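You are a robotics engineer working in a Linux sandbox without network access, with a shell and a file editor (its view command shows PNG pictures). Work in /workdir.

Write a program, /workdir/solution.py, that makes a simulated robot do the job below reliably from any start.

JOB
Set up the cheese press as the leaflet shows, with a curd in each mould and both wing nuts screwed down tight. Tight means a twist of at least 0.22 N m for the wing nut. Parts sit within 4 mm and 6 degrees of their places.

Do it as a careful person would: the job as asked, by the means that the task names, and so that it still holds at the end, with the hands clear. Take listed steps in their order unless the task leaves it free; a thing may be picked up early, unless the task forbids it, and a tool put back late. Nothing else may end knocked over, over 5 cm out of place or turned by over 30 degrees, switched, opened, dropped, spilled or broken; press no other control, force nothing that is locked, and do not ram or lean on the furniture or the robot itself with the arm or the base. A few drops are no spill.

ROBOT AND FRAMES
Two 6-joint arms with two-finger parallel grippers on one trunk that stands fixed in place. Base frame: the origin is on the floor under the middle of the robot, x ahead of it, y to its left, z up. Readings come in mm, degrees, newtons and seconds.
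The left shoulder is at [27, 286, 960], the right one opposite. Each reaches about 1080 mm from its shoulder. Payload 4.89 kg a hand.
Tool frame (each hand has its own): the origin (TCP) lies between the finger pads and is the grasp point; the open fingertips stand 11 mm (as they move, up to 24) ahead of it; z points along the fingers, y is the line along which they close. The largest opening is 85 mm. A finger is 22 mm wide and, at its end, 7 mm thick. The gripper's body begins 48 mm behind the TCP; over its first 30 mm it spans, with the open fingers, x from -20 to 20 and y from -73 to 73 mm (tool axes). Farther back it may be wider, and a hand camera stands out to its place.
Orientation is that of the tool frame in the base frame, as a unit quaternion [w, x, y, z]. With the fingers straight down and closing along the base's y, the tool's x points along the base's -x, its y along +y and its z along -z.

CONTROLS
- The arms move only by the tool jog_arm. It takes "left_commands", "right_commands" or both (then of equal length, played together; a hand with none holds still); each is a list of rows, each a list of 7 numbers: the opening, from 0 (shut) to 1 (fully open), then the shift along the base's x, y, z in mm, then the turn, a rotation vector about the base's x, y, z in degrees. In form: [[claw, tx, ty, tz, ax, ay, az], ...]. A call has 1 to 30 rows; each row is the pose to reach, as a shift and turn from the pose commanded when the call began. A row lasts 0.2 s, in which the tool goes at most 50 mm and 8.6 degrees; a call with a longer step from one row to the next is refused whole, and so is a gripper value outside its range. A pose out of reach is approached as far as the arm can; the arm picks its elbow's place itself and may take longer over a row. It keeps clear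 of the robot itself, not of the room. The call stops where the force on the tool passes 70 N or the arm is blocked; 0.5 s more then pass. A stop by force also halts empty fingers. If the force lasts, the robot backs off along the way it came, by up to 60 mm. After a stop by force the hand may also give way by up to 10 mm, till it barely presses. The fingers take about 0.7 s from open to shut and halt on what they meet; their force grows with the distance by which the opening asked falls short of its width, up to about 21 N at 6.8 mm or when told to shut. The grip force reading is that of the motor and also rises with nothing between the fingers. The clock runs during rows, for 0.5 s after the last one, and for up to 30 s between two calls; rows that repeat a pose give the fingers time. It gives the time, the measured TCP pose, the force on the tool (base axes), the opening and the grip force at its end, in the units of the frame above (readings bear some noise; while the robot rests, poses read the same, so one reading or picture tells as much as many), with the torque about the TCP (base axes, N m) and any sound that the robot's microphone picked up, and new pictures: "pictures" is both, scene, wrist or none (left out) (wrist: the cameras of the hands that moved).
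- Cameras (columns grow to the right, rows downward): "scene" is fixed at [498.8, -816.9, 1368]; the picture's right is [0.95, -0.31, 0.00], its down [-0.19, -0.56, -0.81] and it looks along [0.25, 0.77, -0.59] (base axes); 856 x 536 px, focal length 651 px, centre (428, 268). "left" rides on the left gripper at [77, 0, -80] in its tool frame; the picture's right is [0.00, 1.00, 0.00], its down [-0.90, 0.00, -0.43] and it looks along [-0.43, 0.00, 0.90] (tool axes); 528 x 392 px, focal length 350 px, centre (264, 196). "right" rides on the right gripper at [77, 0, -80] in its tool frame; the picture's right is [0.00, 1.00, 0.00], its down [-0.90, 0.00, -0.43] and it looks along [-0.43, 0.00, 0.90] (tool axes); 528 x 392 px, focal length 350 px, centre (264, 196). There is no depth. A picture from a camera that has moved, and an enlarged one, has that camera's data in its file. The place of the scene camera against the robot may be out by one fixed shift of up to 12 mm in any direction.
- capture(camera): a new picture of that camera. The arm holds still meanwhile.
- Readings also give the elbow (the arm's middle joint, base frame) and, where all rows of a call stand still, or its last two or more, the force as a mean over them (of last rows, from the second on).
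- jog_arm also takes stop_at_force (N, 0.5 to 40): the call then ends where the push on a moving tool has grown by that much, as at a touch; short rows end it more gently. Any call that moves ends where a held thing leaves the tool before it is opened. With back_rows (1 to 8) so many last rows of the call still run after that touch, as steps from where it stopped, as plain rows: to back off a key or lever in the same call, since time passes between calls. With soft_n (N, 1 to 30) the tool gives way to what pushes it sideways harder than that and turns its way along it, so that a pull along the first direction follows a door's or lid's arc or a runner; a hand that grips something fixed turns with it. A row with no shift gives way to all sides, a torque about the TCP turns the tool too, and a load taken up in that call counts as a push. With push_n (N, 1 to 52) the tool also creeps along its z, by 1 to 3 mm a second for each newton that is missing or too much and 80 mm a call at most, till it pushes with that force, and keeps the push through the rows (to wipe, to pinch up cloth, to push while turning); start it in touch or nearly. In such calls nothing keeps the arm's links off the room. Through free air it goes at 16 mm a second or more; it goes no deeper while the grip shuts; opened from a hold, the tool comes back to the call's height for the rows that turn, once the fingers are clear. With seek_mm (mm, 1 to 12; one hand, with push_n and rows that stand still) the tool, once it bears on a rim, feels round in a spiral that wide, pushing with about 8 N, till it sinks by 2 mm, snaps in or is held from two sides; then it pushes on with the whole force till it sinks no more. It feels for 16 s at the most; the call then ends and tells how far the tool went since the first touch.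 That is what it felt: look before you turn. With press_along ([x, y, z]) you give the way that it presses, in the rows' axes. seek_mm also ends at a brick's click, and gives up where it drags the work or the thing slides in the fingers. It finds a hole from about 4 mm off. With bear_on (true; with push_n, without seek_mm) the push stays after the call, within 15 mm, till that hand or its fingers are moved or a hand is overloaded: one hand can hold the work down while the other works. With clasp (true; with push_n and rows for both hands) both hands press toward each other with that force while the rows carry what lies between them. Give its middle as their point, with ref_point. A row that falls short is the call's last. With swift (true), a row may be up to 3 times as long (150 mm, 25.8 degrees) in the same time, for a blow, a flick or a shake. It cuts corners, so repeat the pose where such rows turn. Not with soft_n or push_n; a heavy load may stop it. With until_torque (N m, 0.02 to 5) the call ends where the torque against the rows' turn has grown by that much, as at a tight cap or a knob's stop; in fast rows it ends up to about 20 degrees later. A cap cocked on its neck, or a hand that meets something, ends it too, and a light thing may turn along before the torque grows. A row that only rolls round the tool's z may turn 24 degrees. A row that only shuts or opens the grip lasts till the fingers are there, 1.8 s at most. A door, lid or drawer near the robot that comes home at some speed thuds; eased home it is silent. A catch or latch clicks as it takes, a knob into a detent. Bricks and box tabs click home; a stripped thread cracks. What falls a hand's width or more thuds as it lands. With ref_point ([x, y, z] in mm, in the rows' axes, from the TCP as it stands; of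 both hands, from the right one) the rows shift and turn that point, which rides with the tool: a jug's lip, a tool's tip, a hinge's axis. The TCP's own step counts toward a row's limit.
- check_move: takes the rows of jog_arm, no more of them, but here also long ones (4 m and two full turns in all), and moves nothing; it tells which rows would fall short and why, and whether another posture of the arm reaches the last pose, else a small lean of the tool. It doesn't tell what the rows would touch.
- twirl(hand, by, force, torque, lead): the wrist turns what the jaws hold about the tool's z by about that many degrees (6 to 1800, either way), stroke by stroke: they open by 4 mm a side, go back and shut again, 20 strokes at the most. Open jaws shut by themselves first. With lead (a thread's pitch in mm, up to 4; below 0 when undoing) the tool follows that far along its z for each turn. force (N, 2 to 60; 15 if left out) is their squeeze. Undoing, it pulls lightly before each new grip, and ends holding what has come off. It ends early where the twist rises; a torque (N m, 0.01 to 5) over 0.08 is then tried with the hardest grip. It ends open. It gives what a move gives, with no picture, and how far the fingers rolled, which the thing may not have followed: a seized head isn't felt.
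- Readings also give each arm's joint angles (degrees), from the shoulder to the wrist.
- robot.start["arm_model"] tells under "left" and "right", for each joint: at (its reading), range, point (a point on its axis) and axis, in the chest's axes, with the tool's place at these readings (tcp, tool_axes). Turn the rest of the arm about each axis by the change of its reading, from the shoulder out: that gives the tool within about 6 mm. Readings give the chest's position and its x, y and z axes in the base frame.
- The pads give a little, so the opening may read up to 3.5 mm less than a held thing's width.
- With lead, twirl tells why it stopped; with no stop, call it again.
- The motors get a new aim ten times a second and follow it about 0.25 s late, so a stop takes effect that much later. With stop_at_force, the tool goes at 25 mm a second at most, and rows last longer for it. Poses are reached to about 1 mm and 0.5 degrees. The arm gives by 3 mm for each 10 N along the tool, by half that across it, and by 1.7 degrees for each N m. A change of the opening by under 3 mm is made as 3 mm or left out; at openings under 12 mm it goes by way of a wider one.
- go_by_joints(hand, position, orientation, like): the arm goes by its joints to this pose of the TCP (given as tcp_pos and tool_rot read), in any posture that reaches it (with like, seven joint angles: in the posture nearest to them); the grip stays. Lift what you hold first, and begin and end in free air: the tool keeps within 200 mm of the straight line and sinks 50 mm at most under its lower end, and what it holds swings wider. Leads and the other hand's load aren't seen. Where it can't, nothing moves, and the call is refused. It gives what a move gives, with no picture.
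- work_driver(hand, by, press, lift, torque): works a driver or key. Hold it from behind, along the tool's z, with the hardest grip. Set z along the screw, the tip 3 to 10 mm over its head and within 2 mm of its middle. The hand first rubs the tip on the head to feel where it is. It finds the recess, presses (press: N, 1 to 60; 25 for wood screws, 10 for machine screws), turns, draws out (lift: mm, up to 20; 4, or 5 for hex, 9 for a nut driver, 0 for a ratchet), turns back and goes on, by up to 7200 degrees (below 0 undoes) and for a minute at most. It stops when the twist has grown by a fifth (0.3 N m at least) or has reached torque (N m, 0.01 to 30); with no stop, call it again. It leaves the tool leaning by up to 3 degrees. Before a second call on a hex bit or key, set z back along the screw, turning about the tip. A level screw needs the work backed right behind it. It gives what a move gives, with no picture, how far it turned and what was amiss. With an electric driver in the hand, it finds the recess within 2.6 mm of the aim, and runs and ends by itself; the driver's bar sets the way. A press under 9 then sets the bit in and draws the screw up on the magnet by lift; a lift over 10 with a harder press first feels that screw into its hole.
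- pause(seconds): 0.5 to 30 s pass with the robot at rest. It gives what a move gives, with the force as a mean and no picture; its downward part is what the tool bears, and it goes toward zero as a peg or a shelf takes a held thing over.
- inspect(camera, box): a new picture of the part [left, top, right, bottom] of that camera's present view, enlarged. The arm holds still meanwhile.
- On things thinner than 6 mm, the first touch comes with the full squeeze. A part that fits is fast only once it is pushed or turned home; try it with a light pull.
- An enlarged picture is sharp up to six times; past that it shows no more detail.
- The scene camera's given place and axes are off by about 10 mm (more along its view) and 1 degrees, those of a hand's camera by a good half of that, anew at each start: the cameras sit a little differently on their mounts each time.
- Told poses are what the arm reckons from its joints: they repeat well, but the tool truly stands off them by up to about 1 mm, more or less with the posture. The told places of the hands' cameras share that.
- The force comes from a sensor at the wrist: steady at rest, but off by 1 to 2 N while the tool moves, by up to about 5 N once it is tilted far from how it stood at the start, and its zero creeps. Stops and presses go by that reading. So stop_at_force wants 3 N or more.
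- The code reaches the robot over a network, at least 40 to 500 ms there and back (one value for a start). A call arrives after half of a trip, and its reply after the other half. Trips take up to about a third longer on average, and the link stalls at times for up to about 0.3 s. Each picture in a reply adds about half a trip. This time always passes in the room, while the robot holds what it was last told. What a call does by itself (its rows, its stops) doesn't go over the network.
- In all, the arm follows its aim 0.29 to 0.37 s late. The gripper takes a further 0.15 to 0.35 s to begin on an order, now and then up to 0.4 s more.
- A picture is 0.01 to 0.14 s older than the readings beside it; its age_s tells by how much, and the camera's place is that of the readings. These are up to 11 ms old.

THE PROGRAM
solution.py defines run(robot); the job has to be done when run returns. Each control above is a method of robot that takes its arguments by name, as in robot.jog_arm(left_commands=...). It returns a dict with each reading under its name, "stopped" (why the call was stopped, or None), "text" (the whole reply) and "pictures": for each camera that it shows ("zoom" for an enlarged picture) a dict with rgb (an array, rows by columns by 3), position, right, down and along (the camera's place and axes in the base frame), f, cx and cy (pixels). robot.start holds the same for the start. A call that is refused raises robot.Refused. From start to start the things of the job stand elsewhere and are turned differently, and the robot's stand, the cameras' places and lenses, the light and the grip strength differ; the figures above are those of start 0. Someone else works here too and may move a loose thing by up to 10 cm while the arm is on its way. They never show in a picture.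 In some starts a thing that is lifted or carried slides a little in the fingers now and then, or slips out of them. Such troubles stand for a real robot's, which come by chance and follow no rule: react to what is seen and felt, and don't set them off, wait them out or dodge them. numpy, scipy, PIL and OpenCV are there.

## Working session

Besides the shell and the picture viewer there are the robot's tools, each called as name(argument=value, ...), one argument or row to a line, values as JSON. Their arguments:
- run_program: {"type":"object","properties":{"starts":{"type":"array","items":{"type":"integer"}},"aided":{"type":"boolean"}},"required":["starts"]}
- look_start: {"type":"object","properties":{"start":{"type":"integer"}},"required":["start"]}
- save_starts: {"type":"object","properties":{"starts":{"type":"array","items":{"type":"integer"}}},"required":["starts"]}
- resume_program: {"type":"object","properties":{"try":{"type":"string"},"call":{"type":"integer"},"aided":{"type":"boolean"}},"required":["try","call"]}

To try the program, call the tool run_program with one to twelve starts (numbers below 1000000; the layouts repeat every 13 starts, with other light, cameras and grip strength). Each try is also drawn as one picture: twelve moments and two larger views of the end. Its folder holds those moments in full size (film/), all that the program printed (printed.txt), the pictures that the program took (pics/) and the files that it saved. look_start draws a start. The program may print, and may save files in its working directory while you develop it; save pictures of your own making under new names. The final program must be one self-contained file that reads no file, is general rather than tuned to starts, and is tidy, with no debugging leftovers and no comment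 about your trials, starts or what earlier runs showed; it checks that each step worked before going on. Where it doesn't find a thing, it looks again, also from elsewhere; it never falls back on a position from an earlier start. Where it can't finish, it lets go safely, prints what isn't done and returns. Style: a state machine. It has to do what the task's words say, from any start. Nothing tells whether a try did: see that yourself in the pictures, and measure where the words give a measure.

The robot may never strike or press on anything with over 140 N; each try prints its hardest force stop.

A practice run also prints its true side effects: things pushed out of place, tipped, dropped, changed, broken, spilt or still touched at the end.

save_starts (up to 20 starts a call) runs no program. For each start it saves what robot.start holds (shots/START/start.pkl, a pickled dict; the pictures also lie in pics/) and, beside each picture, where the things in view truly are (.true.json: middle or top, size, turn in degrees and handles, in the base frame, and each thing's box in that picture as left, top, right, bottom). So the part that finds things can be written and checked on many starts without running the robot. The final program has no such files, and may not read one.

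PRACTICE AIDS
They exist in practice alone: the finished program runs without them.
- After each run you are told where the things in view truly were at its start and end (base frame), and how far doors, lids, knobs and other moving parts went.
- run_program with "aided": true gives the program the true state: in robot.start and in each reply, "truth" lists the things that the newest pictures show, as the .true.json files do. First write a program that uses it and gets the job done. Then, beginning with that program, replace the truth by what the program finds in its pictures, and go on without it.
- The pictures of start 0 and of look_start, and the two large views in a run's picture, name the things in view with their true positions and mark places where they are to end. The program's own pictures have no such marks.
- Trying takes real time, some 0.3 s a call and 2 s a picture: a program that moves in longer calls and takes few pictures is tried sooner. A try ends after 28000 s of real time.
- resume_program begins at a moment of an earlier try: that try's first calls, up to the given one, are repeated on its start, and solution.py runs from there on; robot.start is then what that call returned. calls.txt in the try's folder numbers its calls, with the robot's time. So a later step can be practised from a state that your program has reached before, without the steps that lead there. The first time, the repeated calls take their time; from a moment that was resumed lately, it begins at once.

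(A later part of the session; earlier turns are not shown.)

run_program(
  starts=[1,2,3,4,5,6,7,8,9,10,11,12],
  aided=true,
)

```text
start 1: the program ran to its end; ended at 937 s after 404 calls; force stops 0; side effects: none; picture: runs/022_start1/film.png
truly, at the start (base frame, mm): cheese press base middle [867.0, -133.0, 839.0], turned -16.0 degrees; whey pan middle [1022.0, 151.0, 750.0], turned -59.0 degrees; cheese mould middle [886.0, 104.0, 771.0], turned -88.0 degrees; fresh curd middle [821.0, 5.0, 766.0], turned 28.0 degrees; press follower middle [756.0, 178.0, 761.0], turned 179.0 degrees; press spring middle [868.0, -441.0, 757.0], turned 79.0 degrees; cheese mould middle [793.0, 279.0, 766.0], turned 109.0 degrees; fresh curd middle [870.0, 225.0, 766.0], turned -71.0 degrees; press follower middle [962.0, 279.0, 755.0], turned 89.0 degrees; press spring middle [774.0, -291.0, 757.0], turned -128.0 degrees; wooden press bar middle [915.0, -365.0, 758.0], turned -90.0 degrees; red top bar middle [995.0, -365.0, 757.0], turned -90.0 degrees; wing nut middle [782.0, -416.0, 751.0], turned -118.0 degrees; wing nut middle [815.0, -329.0, 751.0], turned -85.0 degrees
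truly, at the end (base frame, mm): cheese press base middle [784.0, -81.0, 839.0], turned 91.0 degrees; whey pan middle [784.0, -81.0, 778.0], turned -88.0 degrees; cheese mould middle [785.0, -111.0, 803.0], turned -161.0 degrees; press follower middle [785.0, -111.0, 841.0], turned 39.0 degrees; press spring middle [868.0, -441.0, 757.0], turned 79.0 degrees; cheese mould middle [783.0, -50.0, 803.0], turned -115.0 degrees; press follower middle [783.0, -49.0, 841.0], turned 76.0 degrees; press spring middle [774.0, -291.0, 757.0], turned -128.0 degrees; wooden press bar middle [784.0, -80.0, 867.0], turned -88.0 degrees; red top bar middle [995.0, -365.0, 757.0], turned -90.0 degrees; wing nut middle [784.0, -413.0, 751.0], turned -118.0 degrees; wing nut middle [815.0, -325.0, 751.0], turned -85.0 degrees
placed 7 tight 0 troubles 3 reviews 6 handlings 10 real 1231

start 2: the program ran to its end; ended at 876 s after 443 calls; force stops 0; side effects: none; picture: runs/022_start2/film.png
truly, at the start (base frame, mm): cheese press base middle [777.0, 43.0, 839.0], turned -148.0 degrees; whey pan middle [951.0, 321.0, 749.0], turned 166.0 degrees; cheese mould middle [809.0, 221.0, 771.0], turned -89.0 degrees; fresh curd middle [690.0, 204.0, 766.0], turned 165.0 degrees; press follower middle [716.0, 374.0, 761.0], turned 101.0 degrees; press spring middle [672.0, -115.0, 757.0], turned -102.0 degrees; cheese mould middle [731.0, 297.0, 771.0], turned -68.0 degrees; fresh curd middle [652.0, 353.0, 766.0], turned -81.0 degrees; press follower middle [851.0, 429.0, 756.0], turned 52.0 degrees; press spring middle [710.0, -205.0, 757.0], turned -68.0 degrees; wooden press bar middle [820.0, -209.0, 758.0], turned -89.0 degrees; red top bar middle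 [900.0, -208.0, 757.0], turned -89.0 degrees; wing nut middle [756.0, -213.0, 751.0], turned -99.0 degrees; wing nut middle [676.0, -280.0, 751.0], turned -166.0 degrees; blue work board middle [797.0, 45.0, 740.0], turned -89.0 degrees
truly, at the end (base frame, mm): cheese press base middle [755.0, 34.0, 839.0], turned 119.0 degrees; whey pan middle [755.0, 34.0, 778.0], turned -61.0 degrees; cheese mould middle [771.0, 7.0, 803.0], turned 120.0 degrees; press follower middle [772.0, 7.0, 841.0], turned 157.0 degrees; press spring middle [710.0, 112.0, 889.0], turned 107.0 degrees; cheese mould middle [740.0, 61.0, 803.0], turned 21.0 degrees; press follower middle [741.0, 61.0, 841.0], turned 100.0 degrees; press spring middle [798.0, -45.0, 889.0], turned -81.0 degrees; wooden press bar middle [754.0, 34.0, 867.0], turned -61.0 degrees; red top bar middle [755.0, 35.0, 910.0], turned 119.0 degrees; wing nut middle [711.0, 113.0, 935.0], turned -2.0 degrees; wing nut middle [799.0, -44.0, 935.0], turned 104.0 degrees
placed 13 tight 0 troubles 4 reviews 4 handlings 16 real 1214

start 3: the program ran to its end; ended at 1001 s after 501 calls; force stops 0; side effects: none; picture: runs/022_start3/film.png
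truly, at the start (base frame, mm): cheese press base middle [836.0, 60.0, 839.0], turned -173.0 degrees; whey pan middle [950.0, 260.0, 750.0], turned -90.0 degrees; cheese mould middle [738.0, 397.0, 771.0], turned 116.0 degrees; fresh curd middle [770.0, 205.0, 766.0], turned -90.0 degrees; press follower middle [810.0, 425.0, 756.0], turned -90.0 degrees; press spring middle [757.0, -273.0, 757.0], turned 21.0 degrees; cheese mould middle [635.0, 304.0, 755.0], turned -89.0 degrees; fresh curd middle [845.0, 219.0, 766.0], turned -10.0 degrees; press follower middle [1007.0, 408.0, 757.0], turned -163.0 degrees; press spring middle [993.0, -145.0, 757.0], turned 90.0 degrees; wooden press bar middle [865.0, -215.0, 758.0], turned -90.0 degrees; red top bar middle [945.0, -215.0, 757.0], turned -90.0 degrees; wing nut middle [718.0, -109.0, 751.0], turned -159.0 degrees; wing nut middle [726.0, -174.0, 751.0], turned -125.0 degrees
truly, at the end (base frame, mm): cheese press base middle [788.0, 0.0, 839.0], turned 109.0 degrees; whey pan middle [787.0, 0.0, 778.0], turned 109.0 degrees; cheese mould middle [797.0, -30.0, 803.0], turned 90.0 degrees; press follower middle [797.0, -29.0, 841.0], turned 139.0 degrees; press spring middle [818.0, -84.0, 889.0], turned 116.0 degrees; cheese mould middle [776.0, 31.0, 803.0], turned 1.0 degrees; press follower middle [776.0, 30.0, 841.0], turned 137.0 degrees; press spring middle [759.0, 83.0, 889.0], turned -180.0 degrees; wooden press bar middle [788.0, 0.0, 867.0], turned -70.0 degrees; red top bar middle [788.0, -1.0, 910.0], turned -71.0 degrees; wing nut middle [818.0, -85.0, 935.0], turned 139.0 degrees; wing nut middle [758.0, 85.0, 935.0], turned -86.0 degrees
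placed 13 tight 0 troubles 4 reviews 4 handlings 21 real 1380

start 4: the program ran to its end; ended at 1106 s after 551 calls; force stops 0; side effects: none; picture: runs/022_start4/film.png
truly, at the start (base frame, mm): cheese press base middle [847.0, 2.0, 839.0], turned 180.0 degrees; whey pan middle [990.0, 345.0, 750.0], turned -37.0 degrees; cheese mould middle [703.0, 119.0, 771.0], turned 18.0 degrees; fresh curd middle [770.0, 155.0, 766.0], turned -90.0 degrees; press follower middle [682.0, 215.0, 756.0], turned -66.0 degrees; press spring middle [806.0, -247.0, 757.0], turned 154.0 degrees; cheese mould middle [730.0, 336.0, 771.0], turned 38.0 degrees; fresh curd middle [852.0, 261.0, 766.0], turned -5.0 degrees; press follower middle [879.0, 352.0, 761.0], turned 149.0 degrees; press spring middle [1021.0, -193.0, 740.0], turned 90.0 degrees; wooden press bar middle [865.0, -265.0, 758.0], turned -90.0 degrees; red top bar middle [945.0, -265.0, 757.0], turned -90.0 degrees; wing nut middle [777.0, -191.0, 751.0], turned 57.0 degrees; wing nut middle [727.0, -276.0, 751.0], turned -67.0 degrees; blue work board middle [845.0, -10.0, 740.0], turned -90.0 degrees
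truly, at the end (base frame, mm): cheese press base middle [744.0, -37.0, 839.0], turned 91.0 degrees; whey pan middle [743.0, -37.0, 778.0], turned -89.0 degrees; cheese mould middle [743.0, -69.0, 803.0], turned 49.0 degrees; press follower middle [742.0, -6.0, 841.0], turned 76.0 degrees; press spring middle [742.0, 51.0, 889.0], turned -6.0 degrees; cheese mould middle [742.0, -5.0, 803.0], turned -82.0 degrees; press follower middle [742.0, -69.0, 841.0], turned 30.0 degrees; press spring middle [745.0, -126.0, 889.0], turned 93.0 degrees; wooden press bar middle [745.0, -37.0, 867.0], turned -89.0 degrees; red top bar middle [744.0, -38.0, 910.0], turned -89.0 degrees; wing nut middle [752.0, -270.0, 754.0], turned -156.0 degrees
placed 11 tight 0 troubles 2 reviews 5 handlings 18 real 1474

start 5: the program ran to its end; ended at 999 s after 419 calls; force stops 0; side effects: none; picture: runs/022_start5/film.png
truly, at the start (base frame, mm): cheese press base middle [731.0, -3.0, 839.0], turned -8.0 degrees; whey pan middle [927.0, 149.0, 750.0], turned -63.0 degrees; cheese mould middle [585.0, 177.0, 755.0], turned -89.0 degrees; fresh curd middle [720.0, 155.0, 766.0], turned -90.0 degrees; press follower middle [792.0, 169.0, 761.0], turned 159.0 degrees; press spring middle [735.0, -160.0, 757.0], turned -54.0 degrees; cheese mould middle [686.0, 305.0, 771.0], turned -177.0 degrees; fresh curd middle [720.0, 235.0, 766.0], turned -90.0 degrees; press follower middle [829.0, 404.0, 749.0], turned -143.0 degrees; press spring middle [672.0, -200.0, 757.0], turned -76.0 degrees; wooden press bar middle [815.0, -265.0, 758.0], turned -90.0 degrees; red top bar middle [895.0, -265.0, 757.0], turned -90.0 degrees; wing nut middle [955.0, -184.0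, 740.0], turned -176.0 degrees; wing nut middle [743.0, -226.0, 751.0], turned -49.0 degrees; blue work board middle [795.0, -10.0, 740.0], turned -90.0 degrees
truly, at the end (base frame, mm): cheese press base middle [708.0, -10.0, 839.0], turned 94.0 degrees; whey pan middle [708.0, -10.0, 778.0], turned -86.0 degrees; cheese mould middle [706.0, 21.0, 803.0], turned 113.0 degrees; press follower middle [711.0, -42.0, 841.0], turned -107.0 degrees; press spring middle [702.0, 79.0, 889.0], turned 157.0 degrees; cheese mould middle [711.0, -42.0, 803.0], turned -140.0 degrees; press follower middle [706.0, 21.0, 841.0], turned -79.0 degrees; wooden press bar middle [708.0, -10.0, 867.0], turned -86.0 degrees; red top bar middle [707.0, -9.0, 910.0], turned 94.0 degrees; wing nut middle [956.0, -184.0, 740.0], turned -175.0 degrees; wing nut middle [692.0, -188.0, 750.0], turned 58.0 degrees
placed 11 tight 0 troubles 5 reviews 4 handlings 16 real 1326

start 6: the program ran to its end; ended at 1023 s after 463 calls; force stops 0; side effects: none; picture: runs/022_start6/film.png
truly, at the start (base frame, mm): cheese press base middle [807.0, -90.0, 839.0], turned 2.0 degrees; whey pan middle [1001.0, 90.0, 748.0], turned 89.0 degrees; cheese mould middle [856.0, 148.0, 771.0], turned 178.0 degrees; fresh curd middle [828.0, 77.0, 766.0], turned 92.0 degrees; press follower middle [828.0, 221.0, 761.0], turned -62.0 degrees; press spring middle [734.0, -375.0, 757.0], turned 45.0 degrees; cheese mould middle [637.0, 243.0, 755.0], turned 87.0 degrees; fresh curd middle [648.0, 80.0, 751.0], turned 91.0 degrees; press follower middle [912.0, 309.0, 761.0], turned -169.0 degrees; press spring middle [807.0, -276.0, 757.0], turned 82.0 degrees; wooden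 press bar middle [865.0, -315.0, 758.0], turned -90.0 degrees; red top bar middle [945.0, -315.0, 757.0], turned -90.0 degrees; wing nut middle [994.0, -288.0, 751.0], turned 32.0 degrees; wing nut middle [790.0, -400.0, 751.0], turned 23.0 degrees
truly, at the end (base frame, mm): cheese press base middle [747.0, -100.0, 839.0], turned -94.0 degrees; whey pan middle [748.0, -99.0, 778.0], turned 85.0 degrees; cheese mould middle [746.0, -131.0, 803.0], turned 128.0 degrees; press follower middle [747.0, -131.0, 841.0], turned 69.0 degrees; cheese mould middle [751.0, -68.0, 803.0], turned 73.0 degrees; press follower middle [751.0, -68.0, 841.0], turned 156.0 degrees; press spring middle [755.0, -10.0, 889.0], turned -163.0 degrees; wooden press bar middle [748.0, -100.0, 867.0], turned -94.0 degrees; red top bar middle [748.0, -100.0, 910.0], turned 86.0 degrees; wing nut middle [1003.0, -287.0, 748.0], turned 45.0 degrees; wing nut middle [754.0, -10.0, 935.0], turned -110.0 degrees
placed 12 tight 0 troubles 4 reviews 5 handlings 18 real 1371

start 7: the program ran to its end; ended at 1129 s after 536 calls; force stops 0; side effects: none; picture: runs/022_start7/film.png
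truly, at the start (base frame, mm): cheese press base middle [850.0, -13.0, 839.0], turned -90.0 degrees; whey pan middle [868.0, 401.0, 738.0], turned -173.0 degrees; cheese mould middle [841.0, 159.0, 771.0], turned -102.0 degrees; fresh curd middle [776.0, 153.0, 766.0], turned -90.0 degrees; press follower middle [732.0, 82.0, 761.0], turned -70.0 degrees; press spring middle [997.0, -162.0, 757.0], turned -19.0 degrees; cheese mould middle [852.0, 288.0, 771.0], turned 154.0 degrees; fresh curd middle [654.0, 188.0, 751.0], turned 90.0 degrees; press follower middle [934.0, 236.0, 761.0], turned -114.0 degrees; press spring middle [780.0, -169.0, 757.0], turned 123.0 degrees; wooden press bar middle [869.0, -268.0, 758.0], turned -90.0 degrees; red top bar middle [949.0, -268.0, 757.0], turned -90.0 degrees; wing nut middle [726.0, -197.0, 751.0], turned 117.0 degrees; wing nut middle [721.0, -304.0, 751.0], turned -108.0 degrees; blue work board middle [850.0, -13.0, 740.0], turned -90.0 degrees
truly, at the end (base frame, mm): cheese press base middle [829.0, -32.0, 839.0], turned -59.0 degrees; whey pan middle [829.0, -32.0, 778.0], turned -59.0 degrees; cheese mould middle [845.0, -59.0, 803.0], turned 3.0 degrees; press follower middle [845.0, -59.0, 841.0], turned -84.0 degrees; press spring middle [783.0, 45.0, 889.0], turned -64.0 degrees; cheese mould middle [813.0, -4.0, 803.0], turned 155.0 degrees; press follower middle [813.0, -4.0, 841.0], turned 141.0 degrees; wooden press bar middle [829.0, -31.0, 867.0], turned 121.0 degrees; red top bar middle [828.0, -31.0, 910.0], turned 121.0 degrees; wing nut middle [687.0, -213.0, 746.0], turned 180.0 degrees; wing nut middle [875.0, -109.0, 935.0], turned -135.0 degrees
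placed 12 tight 0 troubles 0 reviews 7 handlings 18 real 1422

start 8: the program ran to its end; ended at 782 s after 363 calls; force stops 0; side effects: none; picture: runs/022_start8/film.png
truly, at the start (base frame, mm): cheese press base middle [821.0, -1.0, 839.0], turned 3.0 degrees; whey pan middle [900.0, 202.0, 750.0], turned -90.0 degrees; cheese mould middle [651.0, 40.0, 771.0], turned -136.0 degrees; fresh curd middle [785.0, 131.0, 766.0], turned 92.0 degrees; press follower middle [733.0, 341.0, 761.0], turned -124.0 degrees; press spring middle [967.0, -324.0, 740.0], turned -89.0 degrees; cheese mould middle [671.0, 129.0, 771.0], turned 53.0 degrees; fresh curd middle [655.0, 215.0, 766.0], turned -43.0 degrees; press follower middle [912.0, 318.0, 761.0], turned 151.0 degrees; press spring middle [762.0, -293.0, 757.0], turned -55.0 degrees; wooden press bar middle [812.0, -272.0, 758.0], turned -90.0 degrees; red top bar middle [892.0, -272.0, 757.0], turned -90.0 degrees; wing nut middle [684.0, -348.0, 751.0], turned -31.0 degrees; wing nut middle [670.0, -272.0, 751.0], turned -82.0 degrees; blue work board middle [794.0, -17.0, 740.0], turned -90.0 degrees
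truly, at the end (base frame, mm): cheese press base middle [764.0, -84.0, 839.0], turned 75.0 degrees; whey pan middle [763.0, -84.0, 778.0], turned -105.0 degrees; cheese mould middle [755.0, -114.0, 803.0], turned -137.0 degrees; press follower middle [755.0, -113.0, 841.0], turned -64.0 degrees; press spring middle [740.0, -170.0, 889.0], turned 30.0 degrees; cheese mould middle [772.0, -53.0, 803.0], turned 143.0 degrees; fresh curd middle [772.0, -53.0, 798.0], turned -86.0 degrees; press follower middle [771.0, -54.0, 841.0], turned 76.0 degrees; press spring middle [786.0, 2.0, 889.0], turned 20.0 degrees; wooden press bar middle [763.0, -84.0, 867.0], turned -105.0 degrees; red top bar middle [764.0, -84.0, 910.0], turned -105.0 degrees; wing nut middle [687.0, -349.0, 751.0], turned -31.0 degrees; wing nut middle [699.0, -264.0, 754.0], turned 159.0 degrees
placed 11 tight 0 troubles 6 reviews 2 handlings 16 real 1155

start 9: the program ran to its end; ended at 659 s after 291 calls; force stops 0; side effects: none; picture: runs/022_start9/film.png
truly, at the start (base frame, mm): cheese press base middle [824.0, -40.0, 839.0], turned -6.0 degrees; whey pan middle [937.0, 263.0, 750.0], turned 118.0 degrees; cheese mould middle [657.0, 251.0, 771.0], turned 97.0 degrees; fresh curd middle [757.0, 79.0, 766.0], turned -17.0 degrees; press follower middle [800.0, 142.0, 761.0], turned 0.0 degrees; press spring middle [943.0, -215.0, 757.0], turned 80.0 degrees; cheese mould middle [739.0, 269.0, 771.0], turned -141.0 degrees; fresh curd middle [595.0, 55.0, 751.0], turned -87.0 degrees; press follower middle [820.0, 270.0, 761.0], turned -78.0 degrees; press spring middle [976.0, -377.0, 740.0], turned -94.0 degrees; wooden press bar middle [815.0, -315.0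, 758.0], turned -90.0 degrees; red top bar middle [895.0, -315.0, 757.0], turned -90.0 degrees; wing nut middle [752.0, -352.0, 751.0], turned 92.0 degrees; wing nut middle [762.0, -294.0, 751.0], turned 106.0 degrees
truly, at the end (base frame, mm): cheese press base middle [767.0, -99.0, 848.0], turned -100.0 degrees; whey pan middle [892.0, 196.0, 750.0], turned 120.0 degrees; cheese mould middle [657.0, 251.0, 771.0], turned 97.0 degrees; fresh curd middle [757.0, 79.0, 766.0], turned -17.0 degrees; press follower middle [800.0, 142.0, 761.0], turned 0.0 degrees; press spring middle [943.0, -215.0, 757.0], turned 80.0 degrees; cheese mould middle [739.0, 269.0, 771.0], turned -141.0 degrees; fresh curd middle [595.0, 55.0, 751.0], turned -87.0 degrees; press follower middle [820.0, 270.0, 761.0], turned -78.0 degrees; press spring middle [976.0, -377.0, 740.0], turned -94.0 degrees; wooden press bar middle [816.0, -313.0, 769.0], turned -90.0 degrees; red top bar middle [895.0, -315.0, 757.0], turned -90.0 degrees; wing nut middle [752.0, -349.0, 751.0], turned 92.0 degrees; wing nut middle [760.0, -290.0, 751.0], turned 107.0 degrees
placed 0 tight 0 troubles 5 reviews 4 handlings 3 real 1063

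start 10: the program ran to its end; ended at 838 s after 391 calls; force stops 0; side effects: none; picture: runs/022_start10/film.png
truly, at the start (base frame, mm): cheese press base middle [827.0, 36.0, 839.0], turned 19.0 degrees; whey pan middle [908.0, 425.0, 748.0], turned 92.0 degrees; cheese mould middle [737.0, 380.0, 771.0], turned -94.0 degrees; fresh curd middle [799.0, 203.0, 766.0], turned 124.0 degrees; press follower middle [705.0, 308.0, 761.0], turned 86.0 degrees; press spring middle [818.0, -268.0, 757.0], turned 151.0 degrees; cheese mould middle [717.0, 209.0, 771.0], turned -109.0 degrees; fresh curd middle [801.0, 276.0, 766.0], turned -145.0 degrees; press follower middle [986.0, 423.0, 756.0], turned 98.0 degrees; press spring middle [908.0, -290.0, 757.0], turned 180.0 degrees; wooden press bar middle [865.0, -215.0, 758.0], turned -90.0 degrees; red top bar middle [945.0, -215.0, 757.0], turned -90.0 degrees; wing nut middle [726.0, -209.0, 751.0], turned 121.0 degrees; wing nut middle [740.0, -296.0, 751.0], turned 56.0 degrees
truly, at the end (base frame, mm): cheese press base middle [745.0, -20.0, 839.0], turned -90.0 degrees; whey pan middle [746.0, -20.0, 778.0], turned 90.0 degrees; cheese mould middle [746.0, 12.0, 803.0], turned 30.0 degrees; fresh curd middle [746.0, -51.0, 798.0], turned 94.0 degrees; press follower middle [746.0, -52.0, 841.0], turned -142.0 degrees; press spring middle [745.0, 70.0, 889.0], turned 121.0 degrees; cheese mould middle [746.0, -52.0, 803.0], turned 86.0 degrees; fresh curd middle [746.0, 12.0, 798.0], turned 108.0 degrees; press follower middle [746.0, 11.0, 841.0], turned -72.0 degrees; press spring middle [746.0, -109.0, 889.0], turned -33.0 degrees; wooden press bar middle [745.0, -21.0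, 867.0], turned 90.0 degrees; red top bar middle [746.0, -20.0, 910.0], turned 90.0 degrees; wing nut middle [678.0, -243.0, 738.0], turned -58.0 degrees; wing nut middle [742.0, -293.0, 751.0], turned 56.0 degrees
placed 11 tight 0 troubles 5 reviews 3 handlings 16 real 1142

start 11: the program ran to its end; ended at 1008 s after 509 calls; force stops 0; side effects: none; picture: runs/022_start11/film.png
truly, at the start (base frame, mm): cheese press base middle [792.0, -68.0, 839.0], turned -90.0 degrees; whey pan middle [915.0, 84.0, 750.0], turned 75.0 degrees; cheese mould middle [648.0, 150.0, 771.0], turned -173.0 degrees; fresh curd middle [692.0, 37.0, 766.0], turned 94.0 degrees; press follower middle [688.0, 263.0, 761.0], turned -163.0 degrees; press spring middle [768.0, -259.0, 757.0], turned -37.0 degrees; cheese mould middle [766.0, 248.0, 771.0], turned 130.0 degrees; fresh curd middle [677.0, -37.0, 766.0], turned -142.0 degrees; press follower middle [858.0, 344.0, 749.0], turned 89.0 degrees; press spring middle [714.0, -399.0, 757.0], turned -90.0 degrees; wooden press bar middle [813.0, -323.0, 758.0], turned -90.0 degrees; red top bar middle [893.0, -322.0, 757.0], turned -90.0 degrees; wing nut middle [958.0, -293.0, 739.0], turned 162.0 degrees; wing nut middle [711.0, -347.0, 751.0], turned -64.0 degrees; blue work board middle [792.0, -68.0, 740.0], turned -90.0 degrees
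truly, at the end (base frame, mm): cheese press base middle [792.0, -69.0, 839.0], turned -90.0 degrees; whey pan middle [792.0, -70.0, 778.0], turned 90.0 degrees; cheese mould middle [792.0, -102.0, 803.0], turned 142.0 degrees; press follower middle [792.0, -101.0, 841.0], turned -73.0 degrees; cheese mould middle [791.0, -39.0, 803.0], turned 130.0 degrees; press follower middle [791.0, -39.0, 841.0], turned -76.0 degrees; press spring middle [793.0, -159.0, 889.0], turned -76.0 degrees; wooden press bar middle [793.0, -69.0, 867.0], turned -90.0 degrees; red top bar middle [793.0, -69.0, 910.0], turned -90.0 degrees; wing nut middle [793.0, -159.0, 927.0], turned -66.0 degrees; wing nut middle [792.0, 21.0, 928.0], turned -109.0 degrees
placed 13 tight 2 troubles 1 reviews 1 handlings 17 real 2009

start 12: the program ran to its end; ended at 938 s after 467 calls; force stops 0; side effects: none; picture: runs/022_start12/film.png
truly, at the start (base frame, mm): cheese press base middle [812.0, -106.0, 839.0], turned 178.0 degrees; whey pan middle [920.0, 83.0, 750.0], turned 92.0 degrees; cheese mould middle [633.0, 198.0, 755.0], turned 94.0 degrees; fresh curd middle [834.0, 47.0, 766.0], turned 27.0 degrees; press follower middle [699.0, 39.0, 761.0], turned -162.0 degrees; press spring middle [817.0, -285.0, 757.0], turned 96.0 degrees; cheese mould middle [821.0, 215.0, 771.0], turned -51.0 degrees; fresh curd middle [811.0, 339.0, 751.0], turned 2.0 degrees; press follower middle [950.0, 263.0, 761.0], turned 81.0 degrees; press spring middle [747.0, -328.0, 757.0], turned -120.0 degrees; wooden press bar middle [875.0, -333.0, 758.0], turned -88.0 degrees; red top bar middle [955.0, -331.0, 757.0], turned -88.0 degrees; wing nut middle [807.0, -329.0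, 751.0], turned -177.0 degrees; wing nut middle [800.0, -371.0, 751.0], turned 38.0 degrees
truly, at the end (base frame, mm): cheese press base middle [745.0, -132.0, 839.0], turned -86.0 degrees; whey pan middle [745.0, -132.0, 778.0], turned 94.0 degrees; cheese mould middle [743.0, -100.0, 803.0], turned -15.0 degrees; cheese mould middle [748.0, -162.0, 803.0], turned 60.0 degrees; press follower middle [743.0, -101.0, 841.0], turned 99.0 degrees; press spring middle [752.0, -221.0, 889.0], turned -130.0 degrees; wooden press bar middle [745.0, -133.0, 867.0], turned 94.0 degrees; red top bar middle [745.0, -132.0, 910.0], turned 94.0 degrees; wing nut middle [812.0, -356.0, 755.0], turned -84.0 degrees; wing nut middle [801.0, -385.0, 751.0], turned 17.0 degrees
placed 11 tight 0 troubles 3 reviews 5 handlings 19 real 1261
```

```bash
cd /workdir/runs; for s in 1 2 3 4 5 6 7 8 9 10 11 12; do echo "== $s"; grep -E '\*\*|stop:|GIVE' 022_start$s/log.txt | grep -v "Not done" | cut -c1-150; done
```

```text
== 1
[206 451s] ** Trouble: the press is not where it was
[207 453s] ** Trouble: no place to put the wooden bar
[208 454s] ** Trouble: no place to put the wooden bar
[403 914s] GIVE UP
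== 2
[254 508s]    stop: stopped in row 1 (right hand): the held thing left the tool; the commanded pose is now the [0.8, 0.6, 2.0] w 0.0 
[254 508s] ** The fingers did not get the wing nut.
[260 518s] ** The wing nut is not where it was.
[346 684s] ** Trouble: the fingers do not meet the base
[378 748s] ** Trouble: the fingers do not meet the base
[410 810s] ** Trouble: the fingers do not meet the base
[442 872s] ** Trouble: the fingers do not meet the base
[442 872s] GIVE UP
== 3
[44 96s] ** Trouble: the base doesn't show in the fingers
[45 98s] ** Trouble: no place to put the base
[46 99s] ** Trouble: no place to put the base
[223 462s] ** The follower is not where it was.
[399 804s]    stop: stopped in row 1 (right hand): the held thing left the tool; the commanded pose is now the [0.4, 0.3, 2.6] w 0.0 
[399 804s] ** The fingers did not get the wing nut.
[405 813s] ** The wing nut is not where it was.
[473 948s] ** Trouble: the fingers do not meet the base
[500 991s] GIVE UP
== 4
[211 445s] ** The spring stuck 37.0 mm over its seat.
[219 454s] ** The spring stuck 35.8 mm over its seat.
[227 464s] ** The spring stuck 37.4 mm over its seat.
[235 474s] ** The spring stuck 36.2 mm over its seat.
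[243 484s] ** The spring stuck 35.7 mm over its seat.
[251 493s] ** The spring stuck 37.6 mm over its seat.
[259 502s] ** The spring stuck 55.9 mm over its seat.
[260 504s] ** Trouble: the spring does not go in
[396 797s] ** The fingers did not get the wing nut.
[402 807s] ** The wing nut is not where it was.
[436 874s] ** Trouble: no way to take the wing nut
[480 960s] ** The fingers did not get the wing nut.
[486 970s] ** The wing nut is not where it was.
[550 1094s] GIVE UP
== 5
[45 118s] ** Trouble: the base doesn't show in the fingers
[46 120s] ** Trouble: no place to put the base
[47 122s] ** Trouble: no place to put the base
[105 273s] ** The mould is not where it was.
[269 652s] ** Trouble: the press is not where it was
[384 922s]    stop: stopped in row 16 (right hand): the held thing left the tool; the commanded pose is now th [-1.2, -0.3, -0.8] w 0.0 
[384 922s] ** Trouble: the right hand did not arrive (stopped in row 16 (right hand): the held thing left the tool; the commanded pose is now the meas
[418 986s] GIVE UP
== 6
[45 111s] ** Trouble: the base doesn't show in the fingers
[46 113s] ** Trouble: no place to put the base
[47 114s] ** Trouble: no place to put the base
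[140 336s] ** The mould is not where it was.
[428 947s] ** Trouble: no way to take the wing nut
[462 1010s] GIVE UP
== 7
[144 318s] ** The curd is not where it was.
[307 670s] ** The fingers did not get the wing nut.
[313 680s] ** The wing nut is not where it was.
[355 765s]    stop: stopped in row 1 (right hand): the held thing left the tool; the commanded pose is now the [-0.2, -1.4, 3.0] w 0.0 
[355 765s] ** The fingers did not get the wing nut.
[361 776s] ** The wing nut is not where it was.
[439 932s] ** The wing nut is not where it was.
[535 1117s] GIVE UP
== 8
[45 108s] ** Trouble: the base doesn't show in the fingers
[46 110s] ** Trouble: no place to put the base
[47 111s] ** Trouble: no place to put the base
[93 228s] ** Trouble: the base doesn't show in the fingers
[94 229s] ** Trouble: no place to put the base
[95 231s] ** Trouble: no place to put the base
[360 776s] ** The fingers did not get the wing nut.
[362 779s] GIVE UP
== 9
[46 121s] ** Trouble: the base doesn't show in the fingers
[47 123s] ** Trouble: no place to put the base
[48 125s] ** Trouble: no place to put the base
[133 350s] ** The pan stuck 8.4 mm over its seat.
[138 355s] ** The pan stuck 7.2 mm over its seat.
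[143 360s] ** The pan stuck 6.1 mm over its seat.
[148 365s] ** The pan stuck 8.0 mm over its seat.
[153 370s] ** The pan stuck 6.8 mm over its seat.
[158 375s] ** The pan stuck 6.9 mm over its seat.
[163 380s] ** The pan stuck 5.1 mm over its seat.
[164 382s] ** Trouble: the pan does not go in
[219 518s] ** The pan stuck 5.5 mm over its seat.
[224 523s] ** The pan stuck 6.7 mm over its seat.
[229 528s] ** The pan stuck 8.3 mm over its seat.
[234 532s] ** The pan stuck 6.0 mm over its seat.
[239 538s] ** The pan stuck 7.5 mm over its seat.
[244 543s] ** The pan stuck 7.1 mm over its seat.
[249 548s] ** The pan stuck 7.9 mm over its seat.
[250 549s] ** Trouble: the pan does not go in
[290 626s] GIVE UP
== 10
[44 100s] ** Trouble: the base doesn't show in the fingers
[45 102s] ** Trouble: no place to put the base
[46 103s] ** Trouble: no place to put the base
[214 463s]    stop: stopped in row 13 (left hand): the held thing left the tool; the commanded pose is now the [-0.3, 0.5, -0.4] w 0.0 ['heard: thud']
[214 463s] ** Trouble: the left hand did not arrive (stopped in row 13 (left hand): the held thing left the tool; the commanded pose is now the measur
[258 561s]    stop: stopped in row 17 (left hand): the held thing left the tool; the commanded pose is now the [-0.7, 0.5, -0.5] w 0.0 ['heard: thud']
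[258 561s] ** Trouble: the left hand did not arrive (stopped in row 17 (left hand): the held thing left the tool; the commanded pose is now the measur
[387 826s] ** The fingers did not get the wing nut.
[389 830s] GIVE UP
== 11
[226 459s] ** Trouble: no way to take the wing nut
[495 979s]    stop: stopped in row 21 (right hand): the torque grew by the amount asked; the commanded pose is [0.9, -0.5, -1.1] w 20.5 
[503 994s]    stop: stopped in row 9 (right hand): the torque grew by the amount asked; the commanded pose is  [0.6, -2.3, -0.1] w 23.0 
[509 1008s] ** The press is set up and both wing nuts are tight.
== 12
[126 269s] ** The curd is not where it was.
[320 665s] ** The fingers did not get the wing nut.
[326 675s] ** The wing nut is not where it was.
[360 740s] ** Trouble: no way to take the wing nut
[396 806s] ** Trouble: no way to take the wing nut
[432 871s] ** Trouble: no way to take the wing nut
[466 927s] GIVE UP
```

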